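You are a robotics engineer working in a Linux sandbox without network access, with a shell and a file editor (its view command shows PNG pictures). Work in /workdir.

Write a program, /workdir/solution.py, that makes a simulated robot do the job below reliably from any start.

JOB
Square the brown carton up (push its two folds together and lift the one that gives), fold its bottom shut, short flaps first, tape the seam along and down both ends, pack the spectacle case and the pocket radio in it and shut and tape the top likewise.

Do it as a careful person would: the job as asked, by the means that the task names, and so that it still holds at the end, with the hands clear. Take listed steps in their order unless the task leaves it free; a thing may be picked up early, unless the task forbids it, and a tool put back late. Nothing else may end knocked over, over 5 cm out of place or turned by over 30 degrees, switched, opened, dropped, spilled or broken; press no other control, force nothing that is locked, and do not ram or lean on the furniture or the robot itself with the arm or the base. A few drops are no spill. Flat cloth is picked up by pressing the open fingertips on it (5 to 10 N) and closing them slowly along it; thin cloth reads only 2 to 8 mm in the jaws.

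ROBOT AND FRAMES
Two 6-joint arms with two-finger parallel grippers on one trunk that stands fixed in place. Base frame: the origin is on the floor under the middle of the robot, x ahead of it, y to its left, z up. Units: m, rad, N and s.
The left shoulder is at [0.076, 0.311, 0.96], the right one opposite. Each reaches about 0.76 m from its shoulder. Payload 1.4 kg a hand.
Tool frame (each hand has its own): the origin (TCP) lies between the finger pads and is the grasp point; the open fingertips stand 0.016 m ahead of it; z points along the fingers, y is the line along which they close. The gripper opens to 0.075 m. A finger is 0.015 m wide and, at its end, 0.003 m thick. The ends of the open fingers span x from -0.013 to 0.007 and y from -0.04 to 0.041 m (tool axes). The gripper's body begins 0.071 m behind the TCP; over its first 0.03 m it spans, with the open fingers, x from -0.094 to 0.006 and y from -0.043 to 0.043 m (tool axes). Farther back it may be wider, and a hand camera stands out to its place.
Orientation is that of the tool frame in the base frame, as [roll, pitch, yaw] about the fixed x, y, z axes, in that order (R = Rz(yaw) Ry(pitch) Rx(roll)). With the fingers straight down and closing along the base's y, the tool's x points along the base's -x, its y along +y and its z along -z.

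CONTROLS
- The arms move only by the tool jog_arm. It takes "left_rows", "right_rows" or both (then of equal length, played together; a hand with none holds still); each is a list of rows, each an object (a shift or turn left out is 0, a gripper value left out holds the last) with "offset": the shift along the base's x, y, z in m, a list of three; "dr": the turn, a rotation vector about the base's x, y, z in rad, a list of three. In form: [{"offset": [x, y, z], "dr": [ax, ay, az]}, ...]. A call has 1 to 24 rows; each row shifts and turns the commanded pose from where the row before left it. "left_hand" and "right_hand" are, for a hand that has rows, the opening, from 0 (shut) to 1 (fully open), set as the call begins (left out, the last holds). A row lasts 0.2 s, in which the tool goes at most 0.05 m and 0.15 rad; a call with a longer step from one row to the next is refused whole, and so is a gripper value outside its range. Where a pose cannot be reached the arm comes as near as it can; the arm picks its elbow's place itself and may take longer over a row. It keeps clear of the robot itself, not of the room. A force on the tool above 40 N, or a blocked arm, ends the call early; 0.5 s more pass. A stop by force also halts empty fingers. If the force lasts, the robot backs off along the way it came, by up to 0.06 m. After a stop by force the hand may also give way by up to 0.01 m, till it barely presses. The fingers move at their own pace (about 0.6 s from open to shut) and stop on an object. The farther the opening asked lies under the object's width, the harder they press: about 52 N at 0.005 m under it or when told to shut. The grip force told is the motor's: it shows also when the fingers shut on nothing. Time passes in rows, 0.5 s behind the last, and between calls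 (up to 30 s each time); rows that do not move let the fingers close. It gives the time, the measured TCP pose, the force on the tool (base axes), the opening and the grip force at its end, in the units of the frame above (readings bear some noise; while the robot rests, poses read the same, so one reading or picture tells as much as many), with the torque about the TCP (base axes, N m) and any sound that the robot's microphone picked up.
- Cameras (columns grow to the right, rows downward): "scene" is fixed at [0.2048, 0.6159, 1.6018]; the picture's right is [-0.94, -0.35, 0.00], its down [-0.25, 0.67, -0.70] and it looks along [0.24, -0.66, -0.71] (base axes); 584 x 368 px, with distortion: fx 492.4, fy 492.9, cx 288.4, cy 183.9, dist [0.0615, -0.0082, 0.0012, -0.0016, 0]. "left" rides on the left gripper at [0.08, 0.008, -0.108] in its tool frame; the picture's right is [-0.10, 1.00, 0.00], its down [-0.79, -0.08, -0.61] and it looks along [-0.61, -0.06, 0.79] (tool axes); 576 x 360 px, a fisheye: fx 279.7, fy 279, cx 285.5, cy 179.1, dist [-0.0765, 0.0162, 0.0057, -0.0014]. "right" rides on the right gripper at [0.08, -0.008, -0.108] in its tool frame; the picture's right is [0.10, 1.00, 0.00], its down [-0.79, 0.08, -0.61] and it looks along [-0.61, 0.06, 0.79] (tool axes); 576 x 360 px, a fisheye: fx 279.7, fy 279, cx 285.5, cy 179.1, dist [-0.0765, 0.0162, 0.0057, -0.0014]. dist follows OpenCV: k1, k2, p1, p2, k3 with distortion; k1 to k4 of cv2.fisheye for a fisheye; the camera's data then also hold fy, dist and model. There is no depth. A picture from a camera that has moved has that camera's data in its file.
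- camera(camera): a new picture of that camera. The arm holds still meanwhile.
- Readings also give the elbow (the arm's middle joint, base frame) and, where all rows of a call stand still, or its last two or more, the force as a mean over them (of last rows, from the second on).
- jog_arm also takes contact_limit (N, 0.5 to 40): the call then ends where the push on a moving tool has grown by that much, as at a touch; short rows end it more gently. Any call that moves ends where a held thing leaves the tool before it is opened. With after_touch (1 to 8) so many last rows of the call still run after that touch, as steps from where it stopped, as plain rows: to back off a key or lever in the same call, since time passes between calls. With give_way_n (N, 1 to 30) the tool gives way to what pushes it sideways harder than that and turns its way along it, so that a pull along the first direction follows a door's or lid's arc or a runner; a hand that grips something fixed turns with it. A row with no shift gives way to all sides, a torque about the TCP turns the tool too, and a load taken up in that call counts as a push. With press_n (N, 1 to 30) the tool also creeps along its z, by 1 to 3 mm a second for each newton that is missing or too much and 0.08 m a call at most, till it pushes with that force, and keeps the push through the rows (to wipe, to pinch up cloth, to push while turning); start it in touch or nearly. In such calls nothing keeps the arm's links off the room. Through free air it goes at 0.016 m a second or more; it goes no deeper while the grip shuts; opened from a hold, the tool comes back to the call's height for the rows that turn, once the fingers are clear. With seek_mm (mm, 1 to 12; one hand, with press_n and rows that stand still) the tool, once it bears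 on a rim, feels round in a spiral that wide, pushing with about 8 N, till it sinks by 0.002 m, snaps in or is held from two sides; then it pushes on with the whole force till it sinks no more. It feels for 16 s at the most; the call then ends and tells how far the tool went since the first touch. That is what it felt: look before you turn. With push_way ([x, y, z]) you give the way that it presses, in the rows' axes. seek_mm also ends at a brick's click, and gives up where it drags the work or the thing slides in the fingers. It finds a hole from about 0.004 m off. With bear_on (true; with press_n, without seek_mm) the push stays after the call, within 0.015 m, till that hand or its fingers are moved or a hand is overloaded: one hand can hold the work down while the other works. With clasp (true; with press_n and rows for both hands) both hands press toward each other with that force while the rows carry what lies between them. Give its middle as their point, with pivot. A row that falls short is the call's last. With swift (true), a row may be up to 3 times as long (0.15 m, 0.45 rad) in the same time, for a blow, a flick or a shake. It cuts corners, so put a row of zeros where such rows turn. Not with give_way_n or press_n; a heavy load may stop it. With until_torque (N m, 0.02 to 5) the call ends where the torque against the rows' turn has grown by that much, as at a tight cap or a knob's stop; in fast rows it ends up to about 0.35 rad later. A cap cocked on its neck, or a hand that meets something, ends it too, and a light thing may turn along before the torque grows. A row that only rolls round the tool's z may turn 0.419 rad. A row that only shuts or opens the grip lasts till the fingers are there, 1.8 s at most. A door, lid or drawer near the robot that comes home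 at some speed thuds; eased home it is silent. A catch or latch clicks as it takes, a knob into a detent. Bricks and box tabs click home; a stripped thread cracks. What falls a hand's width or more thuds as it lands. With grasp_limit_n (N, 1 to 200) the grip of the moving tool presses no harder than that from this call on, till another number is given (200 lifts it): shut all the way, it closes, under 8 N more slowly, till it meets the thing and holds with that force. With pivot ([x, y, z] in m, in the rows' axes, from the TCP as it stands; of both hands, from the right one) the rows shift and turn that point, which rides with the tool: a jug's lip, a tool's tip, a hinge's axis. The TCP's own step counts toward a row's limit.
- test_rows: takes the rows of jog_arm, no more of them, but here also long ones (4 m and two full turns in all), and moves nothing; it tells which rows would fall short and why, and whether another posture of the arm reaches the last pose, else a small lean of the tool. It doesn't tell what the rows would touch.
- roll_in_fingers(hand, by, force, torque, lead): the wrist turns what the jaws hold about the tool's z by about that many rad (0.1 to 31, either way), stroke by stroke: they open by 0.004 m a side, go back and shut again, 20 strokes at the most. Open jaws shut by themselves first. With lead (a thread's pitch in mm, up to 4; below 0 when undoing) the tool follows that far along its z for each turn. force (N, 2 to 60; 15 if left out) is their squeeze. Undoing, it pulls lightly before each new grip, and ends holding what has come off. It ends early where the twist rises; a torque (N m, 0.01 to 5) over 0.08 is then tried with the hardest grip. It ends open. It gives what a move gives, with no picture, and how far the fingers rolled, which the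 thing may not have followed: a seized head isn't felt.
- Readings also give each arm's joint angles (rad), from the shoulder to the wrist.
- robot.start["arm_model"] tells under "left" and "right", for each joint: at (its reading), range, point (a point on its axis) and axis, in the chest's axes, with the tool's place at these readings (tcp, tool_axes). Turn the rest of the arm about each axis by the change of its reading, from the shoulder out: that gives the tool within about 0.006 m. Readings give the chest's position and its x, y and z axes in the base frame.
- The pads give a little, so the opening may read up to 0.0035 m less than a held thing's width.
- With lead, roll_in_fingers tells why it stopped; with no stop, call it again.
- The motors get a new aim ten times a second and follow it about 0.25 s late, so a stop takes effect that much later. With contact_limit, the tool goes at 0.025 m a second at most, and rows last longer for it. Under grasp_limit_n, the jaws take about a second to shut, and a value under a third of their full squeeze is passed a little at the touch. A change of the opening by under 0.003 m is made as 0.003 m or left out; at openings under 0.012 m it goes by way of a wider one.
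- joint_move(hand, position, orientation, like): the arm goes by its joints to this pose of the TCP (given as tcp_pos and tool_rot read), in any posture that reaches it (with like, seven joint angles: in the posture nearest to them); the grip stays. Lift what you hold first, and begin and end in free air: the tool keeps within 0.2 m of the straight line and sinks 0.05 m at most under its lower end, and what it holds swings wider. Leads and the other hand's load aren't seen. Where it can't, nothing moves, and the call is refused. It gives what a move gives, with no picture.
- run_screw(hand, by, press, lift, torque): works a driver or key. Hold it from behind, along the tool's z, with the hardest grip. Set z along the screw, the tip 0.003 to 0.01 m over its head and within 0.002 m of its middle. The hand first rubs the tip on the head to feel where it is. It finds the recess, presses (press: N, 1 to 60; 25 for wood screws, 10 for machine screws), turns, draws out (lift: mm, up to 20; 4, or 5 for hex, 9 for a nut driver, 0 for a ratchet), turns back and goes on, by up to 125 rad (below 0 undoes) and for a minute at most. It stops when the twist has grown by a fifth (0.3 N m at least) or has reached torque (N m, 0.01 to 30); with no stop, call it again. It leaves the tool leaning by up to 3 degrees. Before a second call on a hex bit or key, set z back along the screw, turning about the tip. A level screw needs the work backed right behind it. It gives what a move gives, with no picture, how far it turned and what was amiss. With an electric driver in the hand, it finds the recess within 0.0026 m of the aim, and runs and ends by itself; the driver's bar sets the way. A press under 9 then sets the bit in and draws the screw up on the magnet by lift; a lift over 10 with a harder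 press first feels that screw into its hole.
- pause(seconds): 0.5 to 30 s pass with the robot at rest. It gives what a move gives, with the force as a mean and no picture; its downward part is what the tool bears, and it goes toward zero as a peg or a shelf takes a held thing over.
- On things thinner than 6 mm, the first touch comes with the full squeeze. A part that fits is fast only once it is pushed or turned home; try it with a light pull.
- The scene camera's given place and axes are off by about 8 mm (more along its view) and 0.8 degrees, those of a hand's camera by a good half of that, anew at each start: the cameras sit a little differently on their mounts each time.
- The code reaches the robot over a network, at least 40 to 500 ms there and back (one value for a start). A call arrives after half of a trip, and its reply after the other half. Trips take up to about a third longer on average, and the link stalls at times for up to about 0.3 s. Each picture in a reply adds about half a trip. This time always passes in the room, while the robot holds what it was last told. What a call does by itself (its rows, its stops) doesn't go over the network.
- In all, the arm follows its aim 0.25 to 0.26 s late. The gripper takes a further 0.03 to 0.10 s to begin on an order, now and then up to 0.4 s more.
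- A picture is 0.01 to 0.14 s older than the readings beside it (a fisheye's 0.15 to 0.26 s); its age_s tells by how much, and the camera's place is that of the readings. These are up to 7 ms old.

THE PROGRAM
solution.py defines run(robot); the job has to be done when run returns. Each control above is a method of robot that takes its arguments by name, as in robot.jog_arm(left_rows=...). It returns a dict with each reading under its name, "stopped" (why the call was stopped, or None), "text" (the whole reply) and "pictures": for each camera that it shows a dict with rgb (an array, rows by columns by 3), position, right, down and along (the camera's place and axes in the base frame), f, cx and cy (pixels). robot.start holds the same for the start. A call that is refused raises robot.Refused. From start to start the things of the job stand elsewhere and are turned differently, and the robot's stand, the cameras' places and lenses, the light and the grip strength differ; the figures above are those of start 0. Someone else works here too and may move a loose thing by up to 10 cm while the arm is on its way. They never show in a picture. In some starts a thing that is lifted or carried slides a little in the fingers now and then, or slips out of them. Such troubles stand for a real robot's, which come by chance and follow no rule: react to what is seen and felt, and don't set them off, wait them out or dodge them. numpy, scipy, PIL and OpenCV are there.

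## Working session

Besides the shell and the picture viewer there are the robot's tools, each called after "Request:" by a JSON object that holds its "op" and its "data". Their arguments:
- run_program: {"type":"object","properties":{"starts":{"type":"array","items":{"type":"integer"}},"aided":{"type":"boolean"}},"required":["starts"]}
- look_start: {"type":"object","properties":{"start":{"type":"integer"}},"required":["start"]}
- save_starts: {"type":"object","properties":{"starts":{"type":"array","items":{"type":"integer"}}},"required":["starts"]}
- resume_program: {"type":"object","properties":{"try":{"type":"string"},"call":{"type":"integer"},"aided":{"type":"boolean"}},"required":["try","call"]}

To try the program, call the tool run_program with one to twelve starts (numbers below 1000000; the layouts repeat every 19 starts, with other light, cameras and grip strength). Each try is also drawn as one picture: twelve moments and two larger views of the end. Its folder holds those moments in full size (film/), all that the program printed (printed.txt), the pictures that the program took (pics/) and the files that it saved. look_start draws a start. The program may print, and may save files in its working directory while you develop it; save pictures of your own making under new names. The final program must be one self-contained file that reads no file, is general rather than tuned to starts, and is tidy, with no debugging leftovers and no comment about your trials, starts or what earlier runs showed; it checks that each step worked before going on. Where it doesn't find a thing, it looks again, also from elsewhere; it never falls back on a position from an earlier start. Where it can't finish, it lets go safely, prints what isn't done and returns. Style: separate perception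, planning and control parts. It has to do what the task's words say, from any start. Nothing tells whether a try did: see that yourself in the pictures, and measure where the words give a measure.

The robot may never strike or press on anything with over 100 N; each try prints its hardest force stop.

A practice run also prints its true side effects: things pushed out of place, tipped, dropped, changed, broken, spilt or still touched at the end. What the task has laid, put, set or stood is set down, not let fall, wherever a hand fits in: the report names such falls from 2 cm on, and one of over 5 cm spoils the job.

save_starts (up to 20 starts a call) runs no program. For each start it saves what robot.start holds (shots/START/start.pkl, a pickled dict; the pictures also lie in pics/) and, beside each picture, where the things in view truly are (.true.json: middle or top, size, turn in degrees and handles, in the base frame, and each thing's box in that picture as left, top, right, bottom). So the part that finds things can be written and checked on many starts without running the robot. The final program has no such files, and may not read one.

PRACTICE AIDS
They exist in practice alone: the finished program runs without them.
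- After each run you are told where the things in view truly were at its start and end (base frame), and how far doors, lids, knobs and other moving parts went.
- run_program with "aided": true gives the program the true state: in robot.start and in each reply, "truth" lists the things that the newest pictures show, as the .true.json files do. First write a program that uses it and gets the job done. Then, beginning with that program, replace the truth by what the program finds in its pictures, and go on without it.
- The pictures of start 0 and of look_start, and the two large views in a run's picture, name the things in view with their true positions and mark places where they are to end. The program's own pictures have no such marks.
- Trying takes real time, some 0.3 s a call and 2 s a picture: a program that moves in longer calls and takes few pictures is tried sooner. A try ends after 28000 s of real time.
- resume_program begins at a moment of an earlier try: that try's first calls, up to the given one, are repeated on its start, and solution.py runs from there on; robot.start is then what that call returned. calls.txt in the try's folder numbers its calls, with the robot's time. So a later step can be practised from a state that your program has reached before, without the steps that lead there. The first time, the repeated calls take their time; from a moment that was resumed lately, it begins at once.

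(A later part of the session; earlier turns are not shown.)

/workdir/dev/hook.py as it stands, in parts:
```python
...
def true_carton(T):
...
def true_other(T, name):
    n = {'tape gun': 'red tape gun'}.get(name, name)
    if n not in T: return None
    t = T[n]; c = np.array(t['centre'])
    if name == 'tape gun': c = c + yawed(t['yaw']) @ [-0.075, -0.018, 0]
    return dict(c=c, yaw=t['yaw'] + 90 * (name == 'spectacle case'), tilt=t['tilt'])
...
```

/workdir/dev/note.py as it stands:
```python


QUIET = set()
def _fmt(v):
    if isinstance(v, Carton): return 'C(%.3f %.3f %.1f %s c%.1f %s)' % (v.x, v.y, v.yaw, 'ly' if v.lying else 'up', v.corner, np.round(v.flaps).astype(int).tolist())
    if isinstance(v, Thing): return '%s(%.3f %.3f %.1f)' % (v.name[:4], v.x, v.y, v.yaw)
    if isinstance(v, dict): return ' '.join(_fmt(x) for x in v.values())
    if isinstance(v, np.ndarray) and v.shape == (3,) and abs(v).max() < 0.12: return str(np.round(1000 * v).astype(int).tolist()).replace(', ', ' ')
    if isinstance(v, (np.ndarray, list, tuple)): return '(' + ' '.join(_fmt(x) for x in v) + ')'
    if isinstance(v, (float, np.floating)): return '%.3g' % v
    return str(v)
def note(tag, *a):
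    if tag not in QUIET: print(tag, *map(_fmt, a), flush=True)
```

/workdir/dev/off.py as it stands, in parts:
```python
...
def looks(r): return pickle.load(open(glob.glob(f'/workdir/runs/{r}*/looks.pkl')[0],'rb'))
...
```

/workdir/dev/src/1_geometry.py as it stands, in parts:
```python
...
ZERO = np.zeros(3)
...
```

Request:
{"op": "run_program", "data": {"starts": [10,14,15,17], "aided": true}}

```text
start 10: the program ran to its end; ended at 1370 s after 729 calls; force stops 0; side effects: tape gun is still touched; picture: runs/075_start10/film.png
truly, at the start (base frame, m): spectacle case middle [0.457, 0.122, 0.757], turned 118.0 degrees; brown carton inside top [0.375, -0.116, 0.813], turned -108.0 degrees; pocket radio middle [0.42, 0.196, 0.77], turned -156.0 degrees; brown carton back bottom flap middle [0.288, -0.245, 0.746], turned to 0.0 degrees (shut 90.0, open 0.0); brown carton back wall middle [0.368, -0.27, 0.746], turned to 178.0 degrees (shut 90.0, open 0.0); brown carton right bottom flap middle [0.281, -0.28, 0.739], turned to -0.0 degrees (shut 90.0, open 0.0); brown carton right wall middle [0.357, -0.304, 0.739], turned to 2.0 degrees (shut 90.0, open 0.0); brown carton front bottom flap middle [0.333, -0.102, 0.737], turned to 0.0 degrees (shut 90.0, open 0.0); brown carton left bottom flap middle [0.347, -0.07, 0.743], turned to 0.0 degrees (shut 90.0, open 0.0); brown carton left wall middle [0.424, -0.094, 0.743], turned to 2.0 degrees (shut 90.0, open 0.0); brown carton back top flap middle [0.447, -0.296, 0.746], turned to 0.0 degrees (shut 90.0, open 0.0); brown carton right top flap middle [0.433, -0.328, 0.739], turned to -0.0 degrees (shut 90.0, open 0.0); brown carton front top flap middle [0.493, -0.153, 0.737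], turned to 0.0 degrees (shut 90.0, open 0.0); lost property tray middle [0.439, 0.158, 0.742], turned 116.0 degrees; brown carton left top flap middle [0.5, -0.118, 0.743], turned to 0.0 degrees (shut 90.0, open 0.0); red tape gun middle [0.469, -0.496, 0.764], turned 22.0 degrees
truly, at the end (base frame, m): brown carton middle [0.549, -0.079, 0.782], turned -52.0 degrees; red tape gun middle [0.403, -0.037, 0.994], turned -56.0 degrees; brown carton left top flap middle [0.446, -0.068, 0.818], turned to 99.6 degrees (shut 90.0, open 0.0); brown carton left wall middle [0.422, -0.04, 0.782], turned to 87.7 degrees (shut 90.0, open 0.0); brown carton front top flap middle [0.519, -0.102, 0.828], turned to 90.2 degrees (shut 90.0, open 0.0); brown carton back top flap middle [0.462, -0.154, 0.828], turned to 90.2 degrees (shut 90.0, open 0.0); brown carton right top flap middle [0.534, -0.187, 0.824], turned to 89.9 degrees (shut 90.0, open 0.0); brown carton back wall middle [0.431, -0.177, 0.782], turned to 92.3 degrees (shut 90.0, open 0.0); lost property tray middle [0.44, 0.162, 0.742], turned 116.0 degrees; brown carton right wall middle [0.559, -0.216, 0.782], turned to 87.7 degrees (shut 90.0, open 0.0); carton leaflet middle [0.796, -0.141, 0.868], turned -97.0 degrees
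truly, parts that move: brown carton back bottom flap turns from 90 (shut) to 0 (open) degrees: 0 at the start, -8.6 to 90.6 on the way, 90 at the end; brown carton back wall turns from 90 (shut) to 0 (open) degrees: 178 at the start, 45 to 178 on the way, 92.3 at the end; brown carton right bottom flap turns from 90 (shut) to 0 (open) degrees: -0 at the start, -0 to 165.5 on the way, 89.7 at the end; brown carton right wall turns from 90 (shut) to 0 (open) degrees: 2 at the start, 2 to 135 on the way, 87.7 at the end; brown carton front bottom flap turns from 90 (shut) to 0 (open) degrees: 0 at the start, -1.1 to 90.5 on the way, 90 at the end; brown carton left bottom flap turns from 90 (shut) to 0 (open) degrees: 0 at the start, 0 to 160.8 on the way, 89.7 at the end; brown carton left wall turns from 90 (shut) to 0 (open) degrees: 2 at the start, 2 to 135 on the way, 87.7 at the end; brown carton back top flap turns from 90 (shut) to 0 (open) degrees: 0 at the start, -1.1 to 90.3 on the way, 90.2 at the end
#0 finding the    #6 survey True cart ERR 7 1 z0.741 y0.1 t0 c=2 tape ERR 10 0 z0.764 y0.3 t0  pock ERR 6 5 z0.770 y0.2 t0  spec ERR 6 4 z0.757 y0.5 t0 
#6 squaring the #45 standing it  #69 folding the  #180 laying the t #202 taping the b load 0.696 [-10 0 -1] (-0.699 -0.456 0.075)
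taped TTTTTTTTTTT
taped TTTTTTTTTTT
#287 turning the  #334 standing it  #358 packing the  #387 packing the  #414 folding the  #544 taping the t load 0.784 [-6 -1 3] (-0.695 -1.19 0.0816)
  #605 STOP None ['right hand out of reach, approached as far as the arm can']
#605 TROUBLE ['seal', 'tape', 'cut_tape', 'roll']
Trouble: a pose was out of reach.
load 0.742 [-4 -1 3] (-1.79 0.818 -0.271)
#668 TROUBLE ['seal', 'tape', 'cut_tape']
Trouble: the tape is not cut.
load 0.704 [-1 -1 1] (0.115 -0.855 -0.324)
#729 TROUBLE ['seal', 'tape', 'cut_tape']
end #729 t=1370 cpu=68

start 14: the program ran to its end; ended at 1064 s after 672 calls; force stops 0; side effects: none; picture: runs/075_start14/film.png
truly, at the start (base frame, m): brown carton middle [0.472, -0.085, 0.737], turned -77.0 degrees; spectacle case middle [0.486, 0.201, 0.757], turned -89.0 degrees; brown carton inside top [0.433, -0.094, 0.813], turned -77.0 degrees; pocket radio middle [0.484, 0.119, 0.77], turned -3.0 degrees; brown carton front bottom flap middle [0.39, -0.104, 0.737], turned to 0.0 degrees (shut 90.0, open 0.0); brown carton left bottom flap middle [0.386, -0.069, 0.743], turned to 0.0 degrees (shut 90.0, open 0.0); brown carton back bottom flap middle [0.423, -0.25, 0.746], turned to 0.0 degrees (shut 90.0, open 0.0); brown carton left wall middle [0.464, -0.051, 0.743], turned to 2.0 degrees (shut 90.0, open 0.0); brown carton back wall middle [0.505, -0.232, 0.746], turned to 178.0 degrees (shut 90.0, open 0.0); brown carton left top flap middle [0.542, -0.034, 0.743], turned to 0.0 degrees (shut 90.0, open 0.0); brown carton front top flap middle [0.554, -0.067, 0.737], turned to 0.0 degrees (shut 90.0, open 0.0); brown carton back top flap middle [0.587, -0.213, 0.746], turned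 to 0.0 degrees (shut 90.0, open 0.0); lost property tray middle [0.485, 0.161, 0.742], turned -91.0 degrees
truly, at the end (base frame, m): brown carton middle [0.532, -0.086, 0.782], turned -50.0 degrees; brown carton left top flap middle [0.426, -0.078, 0.819], turned to 98.1 degrees (shut 90.0, open 0.0); brown carton left wall middle [0.402, -0.049, 0.782], turned to 89.7 degrees (shut 90.0, open 0.0); brown carton back wall middle [0.414, -0.184, 0.782], turned to 90.3 degrees (shut 90.0, open 0.0); brown carton back top flap middle [0.444, -0.16, 0.828], turned to 90.3 degrees (shut 90.0, open 0.0); lost property tray middle [0.485, 0.161, 0.742], turned -91.0 degrees; brown carton right top flap middle [0.52, -0.192, 0.824], turned to 90.0 degrees (shut 90.0, open 0.0); brown carton front top flap middle [0.503, -0.11, 0.828], turned to 90.3 degrees (shut 90.0, open 0.0); brown carton right wall middle [0.545, -0.221, 0.782], turned to 89.7 degrees (shut 90.0, open 0.0); red tape gun middle [0.521, -0.654, 0.764], turned 9.0 degrees
truly, parts that move: brown carton front bottom flap turns from 90 (shut) to 0 (open) degrees: 0 at the start, -2.2 to 90.5 on the way, 90 at the end; brown carton left bottom flap turns from 90 (shut) to 0 (open) degrees: 0 at the start, 0 to 160.4 on the way, 89.7 at the end; brown carton back bottom flap turns from 90 (shut) to 0 (open) degrees: 0 at the start, -9.2 to 90.6 on the way, 90 at the end; brown carton left wall turns from 90 (shut) to 0 (open) degrees: 2 at the start, 2 to 135 on the way, 89.7 at the end; brown carton back wall turns from 90 (shut) to 0 (open) degrees: 178 at the start, 45 to 178 on the way, 90.3 at the end; brown carton left top flap turns from 90 (shut) to 0 (open) degrees: 0 at the start, -0.4 to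 162.3 on the way, 98.1 at the end; brown carton front top flap turns from 90 (shut) to 0 (open) degrees: 0 at the start, -6.2 to 90.3 on the way, 90.3 at the end; brown carton back top flap turns from 90 (shut) to 0 (open) degrees: 0 at the start, -0.5 to 90.3 on the way, 90.3 at the end
#0 finding the    #6 survey True cart ERR 8 -5 z0.742 y-0.3 t0 c=2 tape ERR 10 -12 z0.764 y0.1 t0  pock ERR 9 -1 z0.770 y-0.6 t0  spec ERR 9 0 z0.757 y0.1 t0 
#6 squaring the #63 standing it  #86 folding the  #197 laying the t #219 taping the b load 0.755 [-7 -3 -1] (2.59 -0.261 0.0696)
taped TTTTTTTTTTT
#298 turning the  #344 standing it  #356 TROUBLE ['stand_up', 'upend', 'feel_card']
Trouble: the flap is not between the fingers.
#386 packing the  #411 packing the  #442 folding the  #572 taping the t load 0.559 [-7 -1 -2] (4.36 -3.49 -1.39)
taped TTTTTTTTTT.
#648 putting the  resting place 0.45 [0 0 0]
#670 taking the h The carton is packed and taped.
end #672 t=1064 cpu=69

start 15: the program ran to its end; ended at 784 s after 509 calls; force stops 0; side effects: none; picture: runs/075_start15/film.png
truly, at the start (base frame, m): brown carton middle [0.526, -0.253, 0.737], turned -84.0 degrees; spectacle case middle [0.528, 0.08, 0.757], turned -45.0 degrees; brown carton inside top [0.487, -0.257, 0.813], turned -84.0 degrees; pocket radio middle [0.584, 0.021, 0.77], turned 41.0 degrees; brown carton left bottom flap middle [0.443, -0.226, 0.743], turned to 0.0 degrees (shut 90.0, open 0.0); brown carton front bottom flap middle [0.443, -0.261, 0.737], turned to 0.0 degrees (shut 90.0, open 0.0); brown carton back bottom flap middle [0.458, -0.41, 0.746], turned to 0.0 degrees (shut 90.0, open 0.0); brown carton left wall middle [0.522, -0.218, 0.743], turned to 2.0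 degrees (shut 90.0, open 0.0); brown carton back wall middle [0.541, -0.402, 0.746], turned to 178.0 degrees (shut 90.0, open 0.0); brown carton left top flap middle [0.602, -0.21, 0.743], turned to 0.0 degrees (shut 90.0, open 0.0); brown carton front top flap middle [0.609, -0.244, 0.737], turned to 0.0 degrees (shut 90.0, open 0.0); brown carton back top flap middle [0.624, -0.394, 0.746], turned to 0.0 degrees (shut 90.0, open 0.0)
truly, at the end (base frame, m): brown carton middle [0.516, -0.092, 0.782], turned -48.0 degrees; spectacle case middle [0.492, -0.145, 0.76], turned -137.0 degrees; brown carton inside top [0.459, -0.144, 0.743], turned -48.0 degrees; pocket radio middle [0.574, 0.056, 0.754], turned 33.0 degrees; brown carton front top flap middle [0.515, -0.093, 0.866], turned to 1.4 degrees (shut 90.0, open 0.0); brown carton left top flap middle [0.385, -0.063, 0.862], turned to 0.0 degrees (shut 90.0, open 0.0); brown carton back top flap middle [0.406, -0.199, 0.866], turned to 0.9 degrees (shut 90.0, open 0.0); brown carton right top flap middle [0.536, -0.229, 0.862], turned to -0.7 degrees (shut 90.0, open 0.0); brown carton left wall middle [0.385, -0.063, 0.782], turned to 88.0 degrees (shut 90.0, open 0.0); brown carton back wall middle [0.405, -0.199, 0.782], turned to 92.0 degrees (shut 90.0, open 0.0); brown carton right wall middle [0.536, -0.229, 0.782], turned to 88.0 degrees (shut 90.0, open 0.0); brown carton front bottom flap middle [0.487, -0.118, 0.737], turned to 90.1 degrees (shut 90.0, open 0.0); brown carton left bottom flap middle [0.412, -0.09, 0.741], turned to 89.8 degrees (shut 90.0, open 0.0); brown carton back bottom flap middle [0.434, -0.174, 0.737], turned to 90.0 degrees (shut 90.0, open 0.0); brown carton right bottom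 flap middle [0.509, -0.201, 0.741], turned to 89.8 degrees (shut 90.0, open 0.0); lost property tray middle [0.553, 0.055, 0.742], turned -45.0 degrees
truly, parts that move: brown carton left bottom flap turns from 90 (shut) to 0 (open) degrees: 0 at the start, 0 to 147.5 on the way, 89.8 at the end; brown carton front bottom flap turns from 90 (shut) to 0 (open) degrees: 0 at the start, -1 to 90.3 on the way, 90.1 at the end; brown carton back bottom flap turns from 90 (shut) to 0 (open) degrees: 0 at the start, -7.2 to 90.2 on the way, 90 at the end; brown carton left wall turns from 90 (shut) to 0 (open) degrees: 2 at the start, 2 to 135 on the way, 88 at the end; brown carton back wall turns from 90 (shut) to 0 (open) degrees: 178 at the start, 45 to 178 on the way, 92 at the end; brown carton left top flap turns from 90 (shut) to 0 (open) degrees: 0 at the start, 0 to 0 on the way, 0 at the end; brown carton front top flap turns from 90 (shut) to 0 (open) degrees: 0 at the start, -6.7 to 3.5 on the way, 1.4 at the end; brown carton back top flap turns from 90 (shut) to 0 (open) degrees: 0 at the start, -1 to 7.6 on the way, 0.9 at the end
#0 finding the    #6 survey True cart ERR 2 -8 z0.742 y-0.8 t0 c=2 tape ERR 0 -11 z0.764 y0.5 t0  pock ERR 8 -6 z0.770 y-0.9 t0  spec ERR 6 -4 z0.757 y0.2 t0 
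#6 squaring the #67 standing it  #91 folding the  #207 laying the t #229 taping the b load 0.674 [-7 0 1] (-0.61 -0.353 -1.03)
taped TTTTTTTTTTT
#310 turning the    #344 STOP stopped in row 3 (left hand): the arm was blocked; the commanded pose is now the measured one []
#344 TROUBLE ['turn_over', 'tip_over', 'clasp']
Trouble: stopped in row 3 (left hand): the arm was blocked; the commanded pose is now the measured one.
#378 standing it  #405 packing the  #442 packing the    #471 STOP None ['left hand out of reach, approached as far as the arm can']
#471 TROUBLE ['pack', 'reach']
Trouble: a pose was out of reach.
  #491 look NO 0.08/16.9 0.00/70.7 pock(0.601 0.020 43.7) ERR 27 -36 z0.754 y10.7 t90 
  #497 look NO 0.12/10.6 0.25/7.2 pock(0.601 0.020 43.7) ERR 27 -36 z0.754 y10.7 t90 
  #503 look NO 0.09/12.3 0.21/7.8 pock(0.601 0.020 43.7) ERR 27 -36 z0.754 y10.7 t90 
  #509 look NO 0.18/5.4 0.30/5.2 pock(0.601 0.020 43.7) ERR 27 -36 z0.754 y10.7 t90 
#509 TROUBLE ['pack', 'take', 'approach', 'inspect']
end #509 t=783 cpu=52

start 17: the program ran to its end; ended at 685 s after 482 calls; force stops 0; side effects: none; picture: runs/075_start17/film.png
truly, at the start (base frame, m): brown carton middle [0.473, -0.094, 0.737], turned -69.0 degrees; spectacle case middle [0.558, 0.113, 0.757], turned 104.0 degrees; brown carton inside top [0.436, -0.108, 0.813], turned -69.0 degrees; pocket radio middle [0.54, 0.193, 0.77], turned -169.0 degrees; red tape gun middle [0.511, -0.548, 0.764], turned 6.0 degrees; brown carton back bottom flap middle [0.449, -0.264, 0.746], turned to 0.0 degrees (shut 90.0, open 0.0); brown carton back wall middle [0.527, -0.234, 0.746], turned to 178.0 degrees (shut 90.0, open 0.0)
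truly, at the end (base frame, m): brown carton middle [0.477, -0.05, 0.782], turned -55.0 degrees; spectacle case middle [0.45, -0.101, 0.76], turned 35.0 degrees; pocket radio middle [0.544, 0.197, 0.77], turned -170.0 degrees; lost property tray middle [0.552, 0.156, 0.742], turned 102.0 degrees; brown carton front top flap middle [0.477, -0.05, 0.866], turned to -0.7 degrees (shut 90.0, open 0.0); brown carton left top flap middle [0.352, -0.007, 0.862], turned to 1.3 degrees (shut 90.0, open 0.0); brown carton left wall middle [0.351, -0.006, 0.782], turned to 87.4 degrees (shut 90.0, open 0.0); brown carton left bottom flap middle [0.375, -0.036, 0.741], turned to 90.0 degrees (shut 90.0, open 0.0); brown carton back top flap middle [0.356, -0.144, 0.866], turned to 1.2 degrees (shut 90.0, open 0.0); brown carton front bottom flap middle [0.446, -0.072, 0.737], turned to 90.3 degrees (shut 90.0, open 0.0); brown carton right top flap middle [0.481, -0.188, 0.862], turned to -0.0 degrees (shut 90.0, open 0.0); brown carton back wall middle [0.356, -0.144, 0.782], turned to 92.6 degrees (shut 90.0, open 0.0); brown carton back bottom flap middle [0.387, -0.122, 0.737], turned to 90.2 degrees (shut 90.0, open 0.0); brown carton right bottom flap middle [0.458, -0.158, 0.741], turned to 90.0 degrees (shut 90.0, open 0.0); brown carton right wall middle [0.481, -0.188, 0.782], turned to 87.4 degrees (shut 90.0, open 0.0)
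truly, parts that move: brown carton back bottom flap turns from 90 (shut) to 0 (open) degrees: 0 at the start, -9.4 to 90.2 on the way, 90.2 at the end; brown carton back wall turns from 90 (shut) to 0 (open) degrees: 178 at the start, 45 to 178 on the way, 92.6 at the end; brown carton left wall turns from 90 (shut) to 0 (open) degrees: 2 at the start, 2 to 135 on the way, 87.4 at the end; brown carton left bottom flap turns from 90 (shut) to 0 (open) degrees: 0 at the start, 0 to 160.7 on the way, 90 at the end; brown carton left top flap turns from 90 (shut) to 0 (open) degrees: 0 at the start, 0 to 3.1 on the way, 1.3 at the end; brown carton front bottom flap turns from 90 (shut) to 0 (open) degrees: 0 at the start, -1.9 to 90.5 on the way, 90.3 at the end; brown carton front top flap turns from 90 (shut) to 0 (open) degrees: 0 at the start, -7.5 to 4.4 on the way, -0.7 at the end; brown carton back top flap turns from 90 (shut) to 0 (open) degrees: 0 at the start, 0 to 10.4 on the way, 1.2 at the end
#0 finding the    #6 survey True cart ERR 2 -5 z0.742 y-0.2 t0 c=2 tape ERR 2 -6 z0.764 y-0.5 t0  pock ERR 5 -1 z0.770 y-0.5 t0  spec ERR 3 -4 z0.757 y0.3 t0 
#6 squaring the #65 standing it  #88 folding the  #201 laying the t #223 taping the b load 0.806 [-9 2 0] (-0.517 -0.599 -0.818)
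taped TTTTTTTTTTT
#302 turning the  #347 standing it  #373 packing the  #403 packing the    #409 look NO 0.37/7.8 0.37/7.8 pock(0.545 0.192 10.5) ERR 2 -5 z0.770 y0.5 t0 
#426 TROUBLE ['pack', 'approach', 'go', 'travel']
Trouble: the left hand finds no way to [ 0.37 -0.07  0.95].
  #445 look NO 0.45/8.5 0.45/8.5 pock(0.541 0.201 9.0) ERR -3 4 z0.770 y-1.0 t0 
  #457 STOP None ['left hand out of reach, approached as far as the arm can']
#457 TROUBLE ['pack', 'take', 'reach']
Trouble: a pose was out of reach.
  #470 look NO 0.44/8.8 0.44/8.8 pock(0.543 0.200 9.0) ERR -1 3 z0.770 y-1.0 t0 
  #482 STOP None ['left hand out of reach, approached as far as the arm can']
#482 TROUBLE ['pack', 'take', 'reach']
end #482 t=685 cpu=47
```

View /workdir/runs/075_start14/film.png

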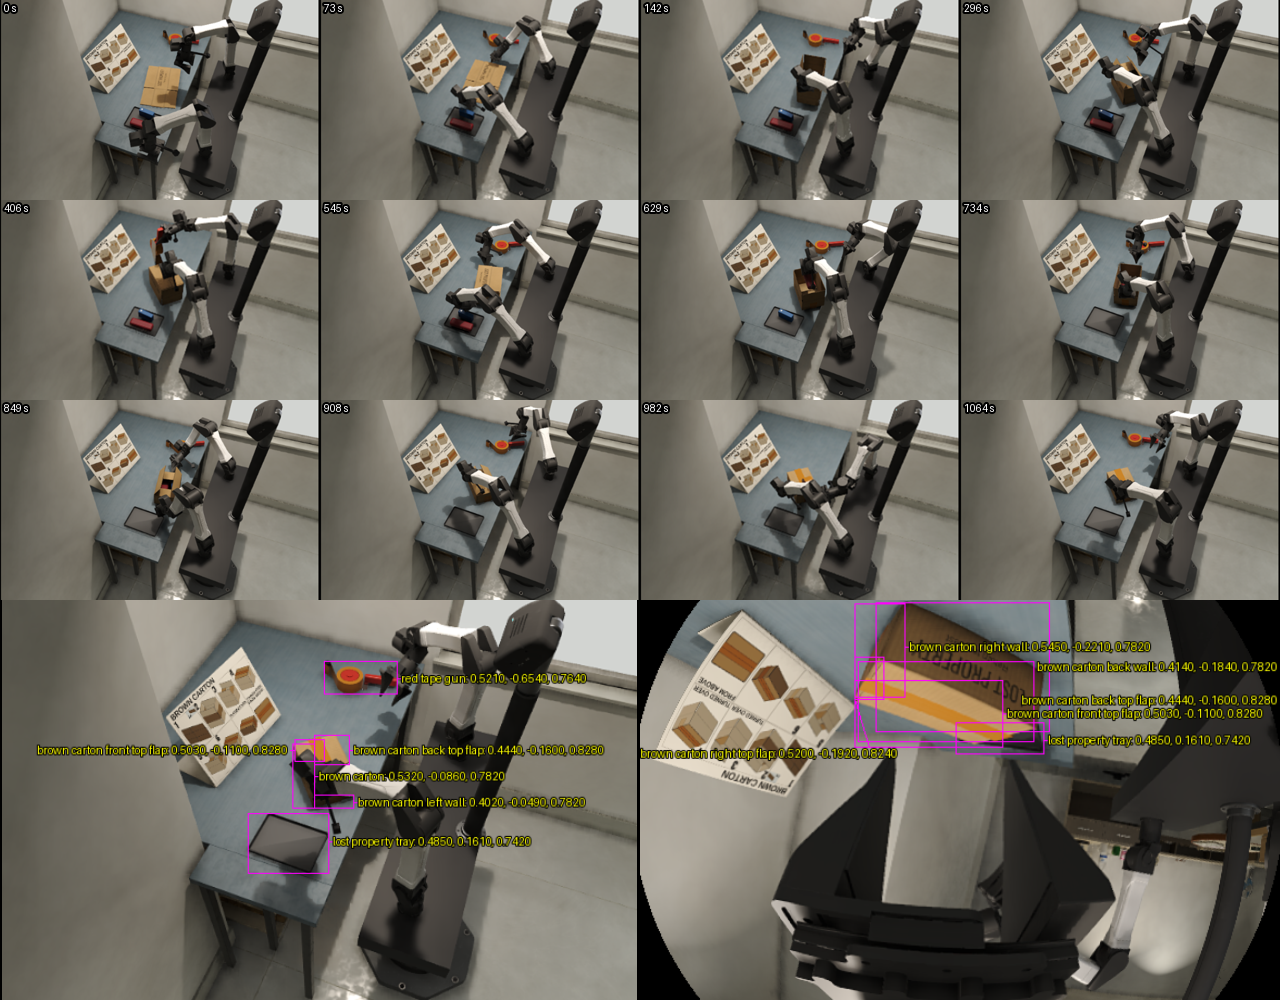

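```bash
cd /workdir; sed -n '/taping the top/,$p' runs/075_start10/detail.txt | cut -c1-170 | grep -v '^attitude' | head -64
```

```text
STEP taping the top
#544 t=1027 taping the top
  #549 look ok 0.76/4.8 0.76/4.8 tape(0.410 -0.552 41.3) ERR 8 -3 z0.764 y0.3 t0 
gap 0.0218
  #566 look ok 0.94/4.3 C(0.499 -0.120 -51.5 up c90.4 [93, 89, 50, 51]) ERR 8 7 z0.782 y0.7 t90 c=88 b:-/90/-/90 t:100/89/50/52
pressing [-5 0 -2]
roll (0.17 -0.02 80) [9 4 15] [0 0 0] 
roll (0.155 -0.045 80) [3 1 3] [0 0 0] 
roll (0.145 -0.045 80) [0 0 -6] [0 0 0] 
roll (0.135 -0.045 80) [0 0 0] [0 0 0] 
roll (0.125 -0.045 80 -2) [2 2 0] [2 0 0] 
roll (0.125 -0.045 80 -3.5) [-1 1 1] [1 0 0] rip
roll (0.125 -0.045 80 -4.5) [-1 2 1] [1 0 0] 
roll (0.125 -0.035 80 -4.5 1) [0 0 2] [1 0 0] rip
roll (0.125 -0.022 80 -4.5 1) [0 1 -1] [1 0 0] 
roll (0.125 -0.01 80 -4.5 1) [0 1 1] [0 0 0] rip
roll (0.1 0.012 80 -1 -4) [-3 1 0] [0 0 0] rip
roll (0.085 0.012 79 -1 -6) [-3 -4 0] [0 0 0] rip
roll (0.07 0.012 79 -1 -6) [0 0 0] [0 0 0] rip
steadying 0.549 (-0.0927 0.0621 -35.3 55.4 44.9)
roll (0.06 0.012 70 -1 -7) [-2 0 0] [0 0 0] 
roll (0.045 0.012 61 -1 -7) [-1 -1 0] [0 0 0] rip
roll (0.03 0.012 52 -1 -7) [1 -1 0] [0 0 0] rip
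roll (0.005 0.012 45 -1 -7) [0 -1 0] [0 0 0] rip
roll (-0.02 0.012 40 -1 -7) [2 -1 0] [0 0 0] rip
roll (-0.045 0.012 37 -1 -7) [1 0 0] [0 0 -1] rip
roll (-0.07 0.012 35 -1 -7) [1 -1 -1] [0 0 -1] rip
roll (-0.09 0.012 33 -1 -5) [1 0 0] [0 0 -1] rip
roll (-0.105 0.012 31 -1 -5) [-1 1 0] [0 0 -1] rip
roll (-0.127 -0.008 28 1 -1) [-4 1 -6] [0 0 -1] 
roll (-0.125 -0.01 28 3 -1) [-4 1 -3] [-3 0 -1] rip
roll (-0.125 -0.02 28 4.5 -1) [1 -3 1] [-3 0 -1] rip
roll (-0.125 -0.033 28 4.5 -1) [0 -2 2] [-3 0 -1] 
roll (-0.125 -0.045 28 4.5 -1) [0 0 3] [-3 0 -1] rip
roll (-0.125 -0.045 36 3.5 -1) [0 0 -4] [-3 0 -1] snap, rip
  #605 STOP None ['right hand out of reach, approached as far as the arm can']
#605 TROUBLE ['seal', 'tape', 'cut_tape', 'roll']
  #612 look ok 0.83/4.1,0.84/4.1 C(0.499 -0.123 -51.7 up c90.4 [93, 89, 78, 51]) ERR 9 5 z0.782 y0.6 t90 c=88 b:-/-/-/- t:100/90/90/90
  #622 look ok 0.84/4.3 C(0.499 -0.121 -51.6 up c90.5 [93, 89, 85, 51]) ERR 8 6 z0.782 y0.7 t90 c=88 b:-/-/-/- t:100/90/90/90
pressing [-17 -1 -4]
roll (0.17 -0.02 80) [5 23 40] [0 0 0] 
roll (0.155 -0.045 80) [0 4 14] [0 0 0] 
roll (0.145 -0.045 80) [3 6 9] [0 0 0] 
roll (0.135 -0.045 80) [0 0 -2] [0 0 0] 
roll (0.125 -0.045 80 -2) [5 1 4] [5 0 0] 
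roll (0.125 -0.045 80 -3.5) [-1 0 6] [4 0 0] rip
roll (0.125 -0.045 80 -4.5) [-1 1 6] [3 0 0] 
roll (0.125 -0.035 80 -4.5 1) [0 6 7] [3 0 0] 
roll (0.125 -0.022 80 -4.5 1) [0 5 6] [3 0 0] rip
roll (0.125 -0.01 80 -4.5 1) [0 4 3] [3 0 0] 
roll (0.1 0.012 80 -1 -4) [-4 -7 -3] [3 0 -3] rip
roll (0.085 0.012 79 -1 -6) [2 -5 0] [3 0 -3] rip
roll (0.07 0.012 79 -1 -6) [5 -2 0] [3 0 -3] 
steadying 0.548 (-0.0925 0.0623 -34.3 55.3 47.8)
roll (0.06 0.012 70 -1 -7) [1 -1 1] [3 0 -2] rip
roll (0.045 0.012 61 -1 -7) [2 -2 1] [3 0 -2] rip
roll (0.03 0.012 52 -1 -7) [1 -4 0] [3 0 -2] rip
roll (0.005 0.012 45 -1 -7) [0 -2 0] [3 0 -1] rip
roll (-0.02 0.012 40 -1 -7) [0 -2 0] [3 0 -2] rip
roll (-0.045 0.012 37 -1 -7) [0 1 0] [3 0 -2] rip
roll (-0.07 0.012 35 -1 -7) [-1 3 0] [3 0 -2] rip
roll (-0.09 0.012 33 -1 -5) [-3 6 1] [3 0 -1] 
roll (-0.105 0.012 31 -1 -5) [-1 3 0] [3 0 -1] 
roll (-0.127 -0.008 28 1 -1) [16 -4 24] [3 0 -1] 
```

```bash
cd /workdir; cat dev/src/2_robot.py | sed -n 1,75p; sed -n '/turning the carton/,$p' runs/075_start15/detail.txt | cut -c1-170 | grep -v '^attitude\|^upend [01]' | head -60
```

```text
# ======================================================================================================================
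# The robot's model
# ======================================================================================================================
HANDS = ('left', 'right')
OTHER = {'left': 'right', 'right': 'left'}
SIDES = {'left': -1, 'right': 1}
OPEN = 0.075
TIP = np.array([-0.003, 0.0, 0.016])
TRUNK = span((-0.3, -0.42, 0), (0.15, 0.42, 0.89))


class Arm:
    """Joints: a yaw, three pitches, the wrist's yaw and its roll. At zero the upper arm stands, the rest is level."""
    LOW = np.array([-2.58, -1.536, -1.25, -1.536, -1.5, -2.06])
    HIGH = np.array([2.58, 2.06, 1.483, 1.536, 1.5, 2.06])
    STIFFNESS = np.array([80.0, 80.0, 80.0, 10.0, 10.0, 10.0])
    SHOULDER, UPPER, FORE, WRIST = 0.02, 0.264, np.array([0.245, 0.0, 0.06]), 0.074
    FLANGE = np.array([[0.0, 0.0, 1.0], [0.0, 1.0, 0.0], [-1.0, 0.0, 0.0]])
    TCP = np.array([0.044, 0.0, 0.1663])
    LINK_RADII = np.array([0.036, 0.04, 0.04, 0.045, 0.05])

    def __init__(self, base):
        self.base = np.array(base)

    def chain(self, q):
        """The TCP, the tool's axes, and a point and the direction of each joint's axis."""
        plane = about(2, q[..., 0])
        upper, fore, link = (plane @ about(1, q[..., 1:k].sum(-1)) for k in (2, 3, 4))
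        shoulder = self.base + self.SHOULDER * plane[..., 0]
        elbow = shoulder + self.UPPER * upper[..., 2]
        wrist = elbow + fore @ self.FORE
        flange = wrist + self.WRIST * link[..., 0]
        axes = link @ about(2, q[..., 4]) @ about(0, q[..., 5]) @ self.FLANGE
        points = np.stack([0 * shoulder + self.base, shoulder, elbow, wrist, flange, flange], -2)
        ways = np.stack([plane[..., 2], plane[..., 1], plane[..., 1], plane[..., 1], link[..., 2], axes[..., 2]], -2)
        return flange + axes @ self.TCP, axes, points, ways

    def pose(self, q):
        return self.chain(q)[:2]

    def solve(self, tcp, axes):
        """The joint angles for a pose, and by how much they stay within their ranges."""
        flange = tcp - axes @ self.TCP - self.base
        yaw = np.arctan2(flange[..., 1], flange[..., 0])
        m = about(2, -yaw) @ axes @ self.FLANGE.T
        pitch = np.arctan2(-m[..., 2, 0], m[..., 0, 0])
        out = norm(flange[..., :2]) - self.SHOULDER - self.WRIST * np.cos(pitch)
        up = flange[..., 2] + self.WRIST * np.sin(pitch)
        a, b, c = self.UPPER, norm(self.FORE), np.hypot(out, up)
        bend = np.arccos(np.clip((c * c - a * a - b * b) / (2 * a * b), -1, 1))
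        shoulder = np.arctan2(out, up) - np.arctan2(b * np.sin(bend), a + b * np.cos(bend))
        elbow = bend - np.pi / 2 + np.arctan2(self.FORE[2], self.FORE[0])
        q = np.stack([yaw, shoulder, elbow, wrap(pitch - shoulder - elbow, 2 * np.pi),
                      np.arcsin(np.clip(m[..., 1, 0], -1, 1)), np.arctan2(-m[..., 1, 2], m[..., 1, 1])], -1)
        return q, np.minimum(np.minimum(q - self.LOW, self.HIGH - q).min(-1), 10 * (a + b - c))

    def lead(self, q, at, force):
        """How far the joints' aims must lie ahead of q for the tool's point `at` to push with a force."""
        tcp, axes, points, ways = self.chain(q)
        return np.cross(ways, (tcp + axes @ at)[..., None, :] - points) @ force / self.STIFFNESS

    def spheres(self, q, hand):
        """Spheres round the hand (given in its own frame) and the links, in the base frame."""
        tcp, axes, points, ways = self.chain(q)
        elbow, wrist = points[..., 2, :], points[..., 3, :]
        motor = points[..., 4, :] + 0.055 * ways[..., 4, :]
        links = np.stack([motor] + [wrist + (elbow - wrist) * t for t in np.linspace(0, 1, 4)], -2)
        centres = np.concatenate([tcp[..., None, :] + hand[:, :3] @ np.swapaxes(axes, -1, -2), links], -2)
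        radii = np.broadcast_to(np.r_[hand[:, 3], self.LINK_RADII][:, None], centres.shape[:-1] + (1,))
        return np.concatenate([centres, radii], -1)


ARMS = {'left': Arm((0.06, 0.3, 0.96)), 'right': Arm((0.06, -0.3, 0.96))}


STEP turning the carton over
#310 t=506 turning the carton over
tipping place 0.77 (0.461 -0.227 -78.4)
  #316 look ok 0.95/4.3 C(0.474 -0.145 -33.7 up c88.8 [91, 90, 83, 82]) ERR 1 -6 z0.856 y-0.7 t90 c=88 b:90/95/90/90 t:-0/-0/1/0
clasp 0 0.114 [0 0 3] [1 1 2]
clasp 0 0.113 [0 -1 3] [1 0 -1]
clasp 0.2 0.113 [-3 -3 3] [1 1 -1]
clasp 0.4 0.113 [-1 -2 1] [1 0 -1]
clasp 0.6 0.113 [-1 3 -7] [-2 4 1]
clasp 0.8 0.113 [1 0 1] [-1 0 1]
clasp 1 0.112 [0 0 -1] [0 1 2]
clasp 1 0.112 [0 0 -1] [-2 0 2]
  #331 look ok 0.85/4.3,0.25/4.8 C(0.451 -0.232 -76.3 up c88.3 [91, 90, 91, 89]) ERR -1 -7 z0.856 y-0.3 t90 c=88 b:90/-/90/90 t:-0/-0/1/0
  #337 look ok 0.87/4.3 C(0.453 -0.231 -76.4 up c88.1 [91, 90, 91, 90]) ERR 1 -7 z0.856 y-0.4 t90 c=88 b:90/95/90/90 t:-0/-0/1/0
clasp 0 0.113 [-3 -3 6] [0 -1 1]
clasp 0 0.113 [0 -3 5] [1 -3 -1]
clasp 0.06 0.113 [1 0 -5] [-1 0 -4]
clasp 0.125 0.112 [-3 5 -16] [-1 7 4]
  #344 STOP stopped in row 3 (left hand): the arm was blocked; the commanded pose is now the measured one []
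#344 TROUBLE ['turn_over', 'tip_over', 'clasp']
  #352 look ok 0.67/4.4,0.90/4.4 C(0.455 -0.224 -71.8 up c87.8 [91, 87, 87, 87]) ERR 2 -6 z0.856 y-0.6 t90 c=88 b:90/94/90/90 t:-0/-0/-0/1
tipping place 0.774 (0.462 -0.227 -78.2)
  #358 look ok 0.85/4.2 C(0.455 -0.223 -71.7 up c88.3 [91, 87, 91, 87]) ERR 2 -5 z0.856 y-0.4 t90 c=88 b:90/94/90/90 t:-0/-0/-0/1
clasp 0 0.113 [0 -4 5] [2 -3 1]
clasp 0 0.113 [0 -4 5] [1 -3 -1]
clasp 0.06 0.113 [3 3 -5] [-3 1 -3]
clasp 0.125 0.112 [-6 4 -17] [-2 7 5]
clasp 0.25 0.112 [-11 1 -15] [0 3 0]
clasp 0.375 0.113 [15 1 18] [1 -5 -6]
clasp 0.5 0.113 [-6 -2 4] [0 0 2]
clasp 0.625 0.113 [-4 1 -1] [2 2 5]
clasp 0.75 0.114 [3 0 7] [-1 -2 -2]
clasp 0.875 0.114 [-2 -1 0] [0 0 3]
clasp 1 0.113 [-2 1 2] [-1 2 8]
clasp 1 0.114 [-2 2 2] [0 2 8]
  #378 look ok 0.83/4.1,0.46/4.1 C(0.494 -0.210 -70.8 ly c90.0 [0, 0, 0, 0]) ERR -0 -5 z0.813 y-0.7 t180 c=88 b:90/93/90/90 t:-0/-0/-0/1
STEP standing it on its bottom
#378 t=595 standing it on its bottom
packing place 0.711 (0.422 -0.0985 -47.8)
upending 0.968 (41.3 -4.82 11.3)
  #386 look ok 0.92/4.4 C(0.494 -0.210 -70.4 ly c90.0 [0, 0, 0, 0]) ERR -0 -5 z0.813 y-0.3 t180 c=88 b:90/93/90/90 t:-0/-0/-0/1
  #405 look ok 0.87/4.8,0.22/6.7,0.79/4.7 C(0.430 -0.098 -47.2 up c90.1 [0, -1, 2, 5]) ERR -2 -1 z0.782 y-0.2 t90 c=88 b:90/92/90/90 t:0/-0/-1/1
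STEP packing the spectacle case
#405 t=641 packing the spectacle case
packing for (0.53 0.26 0.49 0.22 0.25 0.07)
  #411 look ok 0.81/4.8 spec(0.529 0.083 47.2) ERR 1 3 z0.757 y2.2 t0 
gap 0.0551
  #425 look ok 0.92/4.4 C(0.426 -0.100 -46.2 up c90.1 [0, -1, 2, 0]) ERR -3 0 z0.782 y-0.3 t90 c=88 b:90/92/90/90 t:0/-0/-0/1
STEP packing the pocket radio
#442 t=699 packing the pocket radio
packing for (0.22 -0.13 0.26 -0.15 0.3 -0.21)
  #448 look ok 0.80/5.0 pock(0.601 0.020 43.7) ERR 4 -2 z0.770 y2.7 t0 
gap 0.0298
  #462 look ok 0.90/4.3 C(0.462 -0.148 -48.4 up c90.1 [0, -1, 2, 1]) ERR 1 -2 z0.782 y-0.1 t90 c=88 b:-/90/90/90 t:0/-1/1/1
  #467 look ok 0.90/4.4 C(0.464 -0.148 -48.3 up c90.1 [0, -1, 2, 2]) ERR 2 -3 z0.782 y-0.0 t90 c=88 b:-/90/90/90 t:0/-1/1/1
  #471 STOP None ['left hand out of reach, approached as far as the arm can']
#471 TROUBLE ['pack', 'reach']
  #478 look ok 0.91/4.4 C(0.464 -0.147 -48.1 up c90.2 [0, -1, 2, 2]) ERR 3 -1 z0.782 y0.1 t90 c=88 b:90/90/90/90 t:0/-1/1/1
packing for (-1.18 -1.18 -0.59 -0.59 -0.23 -0.23)
  #491 look NO 0.08/16.9 0.00/70.7 pock(0.601 0.020 43.7) ERR 27 -36 z0.754 y10.7 t90 
```

```bash
cd /workdir; sed -n '/packing the spec/,$p' runs/075_start17/detail.txt | cut -c1-170 | grep -v '^attitude\|^upend [01]' | head -24; cat > /tmp/t.py <<'E'
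exec(open('/workdir/dev/off.py').read())
for r,a,b in (('075_start15',400,480),('075_start17',370,440),('075_start14',380,450),('075_start10',355,420)):
    print(r)
    for l in looks(r):
        if a<l['call']<b:
            o=true_carton(l['truth']); f=lambda n:(lambda t:'-' if t is None else '(%.3f %.3f %.3f y%d t%d)'%(*t['c'],t['yaw'],t['tilt']))(true_other(l['truth'],n))
            print(' ',l['call'],l['name'][:6],o.get('c',ZERO).round(3)[:2],round(o.get('yaw',0)),f('spectacle case'),f('pocket radio'))
E
python /tmp/t.py; grep -n -i "moved\|someone" runs/075_start15/*.txt | head
```

```text
STEP packing the spectacle case
#373 t=555 packing the spectacle case
packing for (0.53 -1.13 0.5 -1.55 0.22 -1.77)
  #379 look ok 0.60/7.7 0.60/7.7 spec(0.558 0.127 10.0) ERR -2 5 z0.757 y0.0 t0 
gap 0.0516
  #392 look ok 0.92/4.4 C(0.413 -0.093 -54.5 up c90.2 [4, 0, 0, -1]) ERR -3 4 z0.782 y0.0 t90 c=87 b:-/96/-/90 t:1/-0/-1/1
STEP packing the pocket radio
#403 t=596 packing the pocket radio
packing for (0.55 -2 0.55 -2.16 0.55 -2.38)
  #409 look NO 0.37/7.8 0.37/7.8 pock(0.545 0.192 10.5) ERR 2 -5 z0.770 y0.5 t0 
  #415 look ok 0.70/4.9 0.70/4.9 pock(0.542 0.202 8.9) ERR -1 5 z0.770 y-1.1 t0 
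  #420 look ok 0.65/5.9 0.65/5.9 pock(0.541 0.201 9.0) ERR -2 4 z0.770 y-1.0 t0 
gap 0.03
#426 TROUBLE ['pack', 'approach', 'go', 'travel']
  #432 look ok 0.93/4.9 C(0.412 -0.093 -54.3 up c90.2 [4, -2, 0, -1]) ERR -4 4 z0.782 y0.1 t90 c=87 b:90/90/90/90 t:1/-0/-1/1
packing for (0.55 -2.04 0.55 -2.19 0.55 -2.39)
  #445 look NO 0.45/8.5 0.45/8.5 pock(0.541 0.201 9.0) ERR -3 4 z0.770 y-1.0 t0 
  #451 look ok 0.72/5.0 0.72/5.0 pock(0.544 0.201 9.0) ERR 0 4 z0.770 y-1.0 t0 
  #456 look ok 0.61/6.0 0.61/6.0 pock(0.543 0.200 9.0) ERR -1 3 z0.770 y-1.0 t0 
  #457 STOP None ['left hand out of reach, approached as far as the arm can']
#457 TROUBLE ['pack', 'take', 'reach']
  #464 look ok 0.91/5.2 C(0.411 -0.093 -54.3 up c90.2 [4, -2, 0, -1]) ERR -5 4 z0.782 y0.2 t90 c=87 b:90/90/90/90 t:1/-0/-1/1
packing for (0.55 -2.04 0.55 -2.19 0.55 -2.41)
  #470 look NO 0.44/8.8 0.44/8.8 pock(0.543 0.200 9.0) ERR -1 3 z0.770 y-1.0 t0 
075_start15
  405 carton [ 0.432 -0.097] -47 (0.528 0.080 0.757 y45 t0) (0.589 0.027 0.770 y39 t0)
  411 specta [ 0.43  -0.099] -46 (0.528 0.080 0.757 y45 t0) (0.589 0.027 0.770 y39 t0)
  425 carton [ 0.429 -0.1  ] -46 (0.433 -0.080 0.945 y-49 t3) (0.597 0.022 0.770 y41 t0)
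  448 pocket [ 0.453 -0.132] -48 (0.484 -0.133 0.760 y-47 t0) (0.597 0.022 0.770 y41 t0)
  462 carton [ 0.462 -0.146] -48 (0.493 -0.145 0.760 y-47 t0) (0.386 -0.082 0.965 y-46 t8)
  467 carton [ 0.462 -0.146] -48 (0.493 -0.145 0.760 y-47 t0) (0.420 -0.128 0.965 y-49 t8)
  478 carton [ 0.462 -0.146] -48 (0.493 -0.145 0.760 y-47 t0) (0.438 -0.154 0.947 y-48 t7)
075_start17
  373 carton [ 0.416 -0.097] -54 (0.560 0.122 0.757 y190 t0) (0.543 0.197 0.770 y-170 t0)
  379 specta [ 0.416 -0.097] -54 (0.560 0.122 0.757 y190 t0) (0.543 0.197 0.770 y-170 t0)
  392 carton [ 0.416 -0.097] -54 (0.416 -0.069 0.936 y126 t6) (0.543 0.197 0.770 y-170 t0)
  409 pocket [ 0.416 -0.097] -54 (0.450 -0.101 0.760 y125 t0) (0.543 0.197 0.770 y-170 t0)
  415 pocket [ 0.416 -0.097] -54 (0.450 -0.101 0.760 y125 t0) (0.543 0.197 0.770 y-170 t0)
  420 pocket [ 0.416 -0.097] -54 (0.450 -0.101 0.760 y125 t0) (0.543 0.197 0.770 y-170 t0)
  432 carton [ 0.416 -0.097] -54 (0.450 -0.101 0.760 y125 t0) (0.541 0.198 0.846 y-170 t1)
075_start14
  386 carton [ 0.412 -0.098] -54 (0.486 0.201 0.757 y1 t0) (0.484 0.134 0.770 y-8 t0)
  392 specta [ 0.412 -0.098] -54 (0.486 0.201 0.757 y1 t0) (0.484 0.134 0.770 y-8 t0)
  402 carton [ 0.412 -0.098] -54 (0.405 -0.069 0.936 y-54 t8) (0.484 0.134 0.770 y-8 t0)
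  417 pocket [ 0.412 -0.098] -54 (0.452 -0.105 0.761 y-53 t0) (0.484 0.134 0.770 y-8 t0)
  422 pocket [ 0.412 -0.098] -54 (0.452 -0.105 0.761 y-53 t0) (0.484 0.134 0.770 y-8 t0)
  433 carton [ 0.412 -0.098] -54 (0.452 -0.105 0.761 y-53 t0) (0.367 -0.066 0.950 y-53 t6)
075_start10
  358 carton [ 0.39  -0.114] -55 - -
  364 specta [ 0.39  -0.114] -55 (0.457 0.126 0.757 y208 t0) (0.422 0.200 0.770 y-156 t0)
  376 carton [ 0.39  -0.114] -55 (0.382 -0.087 0.939 y126 t6) (0.422 0.200 0.770 y-156 t0)
  393 pocket [ 0.39  -0.114] -55 (0.424 -0.121 0.762 y127 t0) (0.422 0.200 0.770 y-156 t0)
  404 carton [ 0.39  -0.114] -55 (0.424 -0.121 0.762 y127 t0) (0.343 -0.092 0.952 y130 t5)
```

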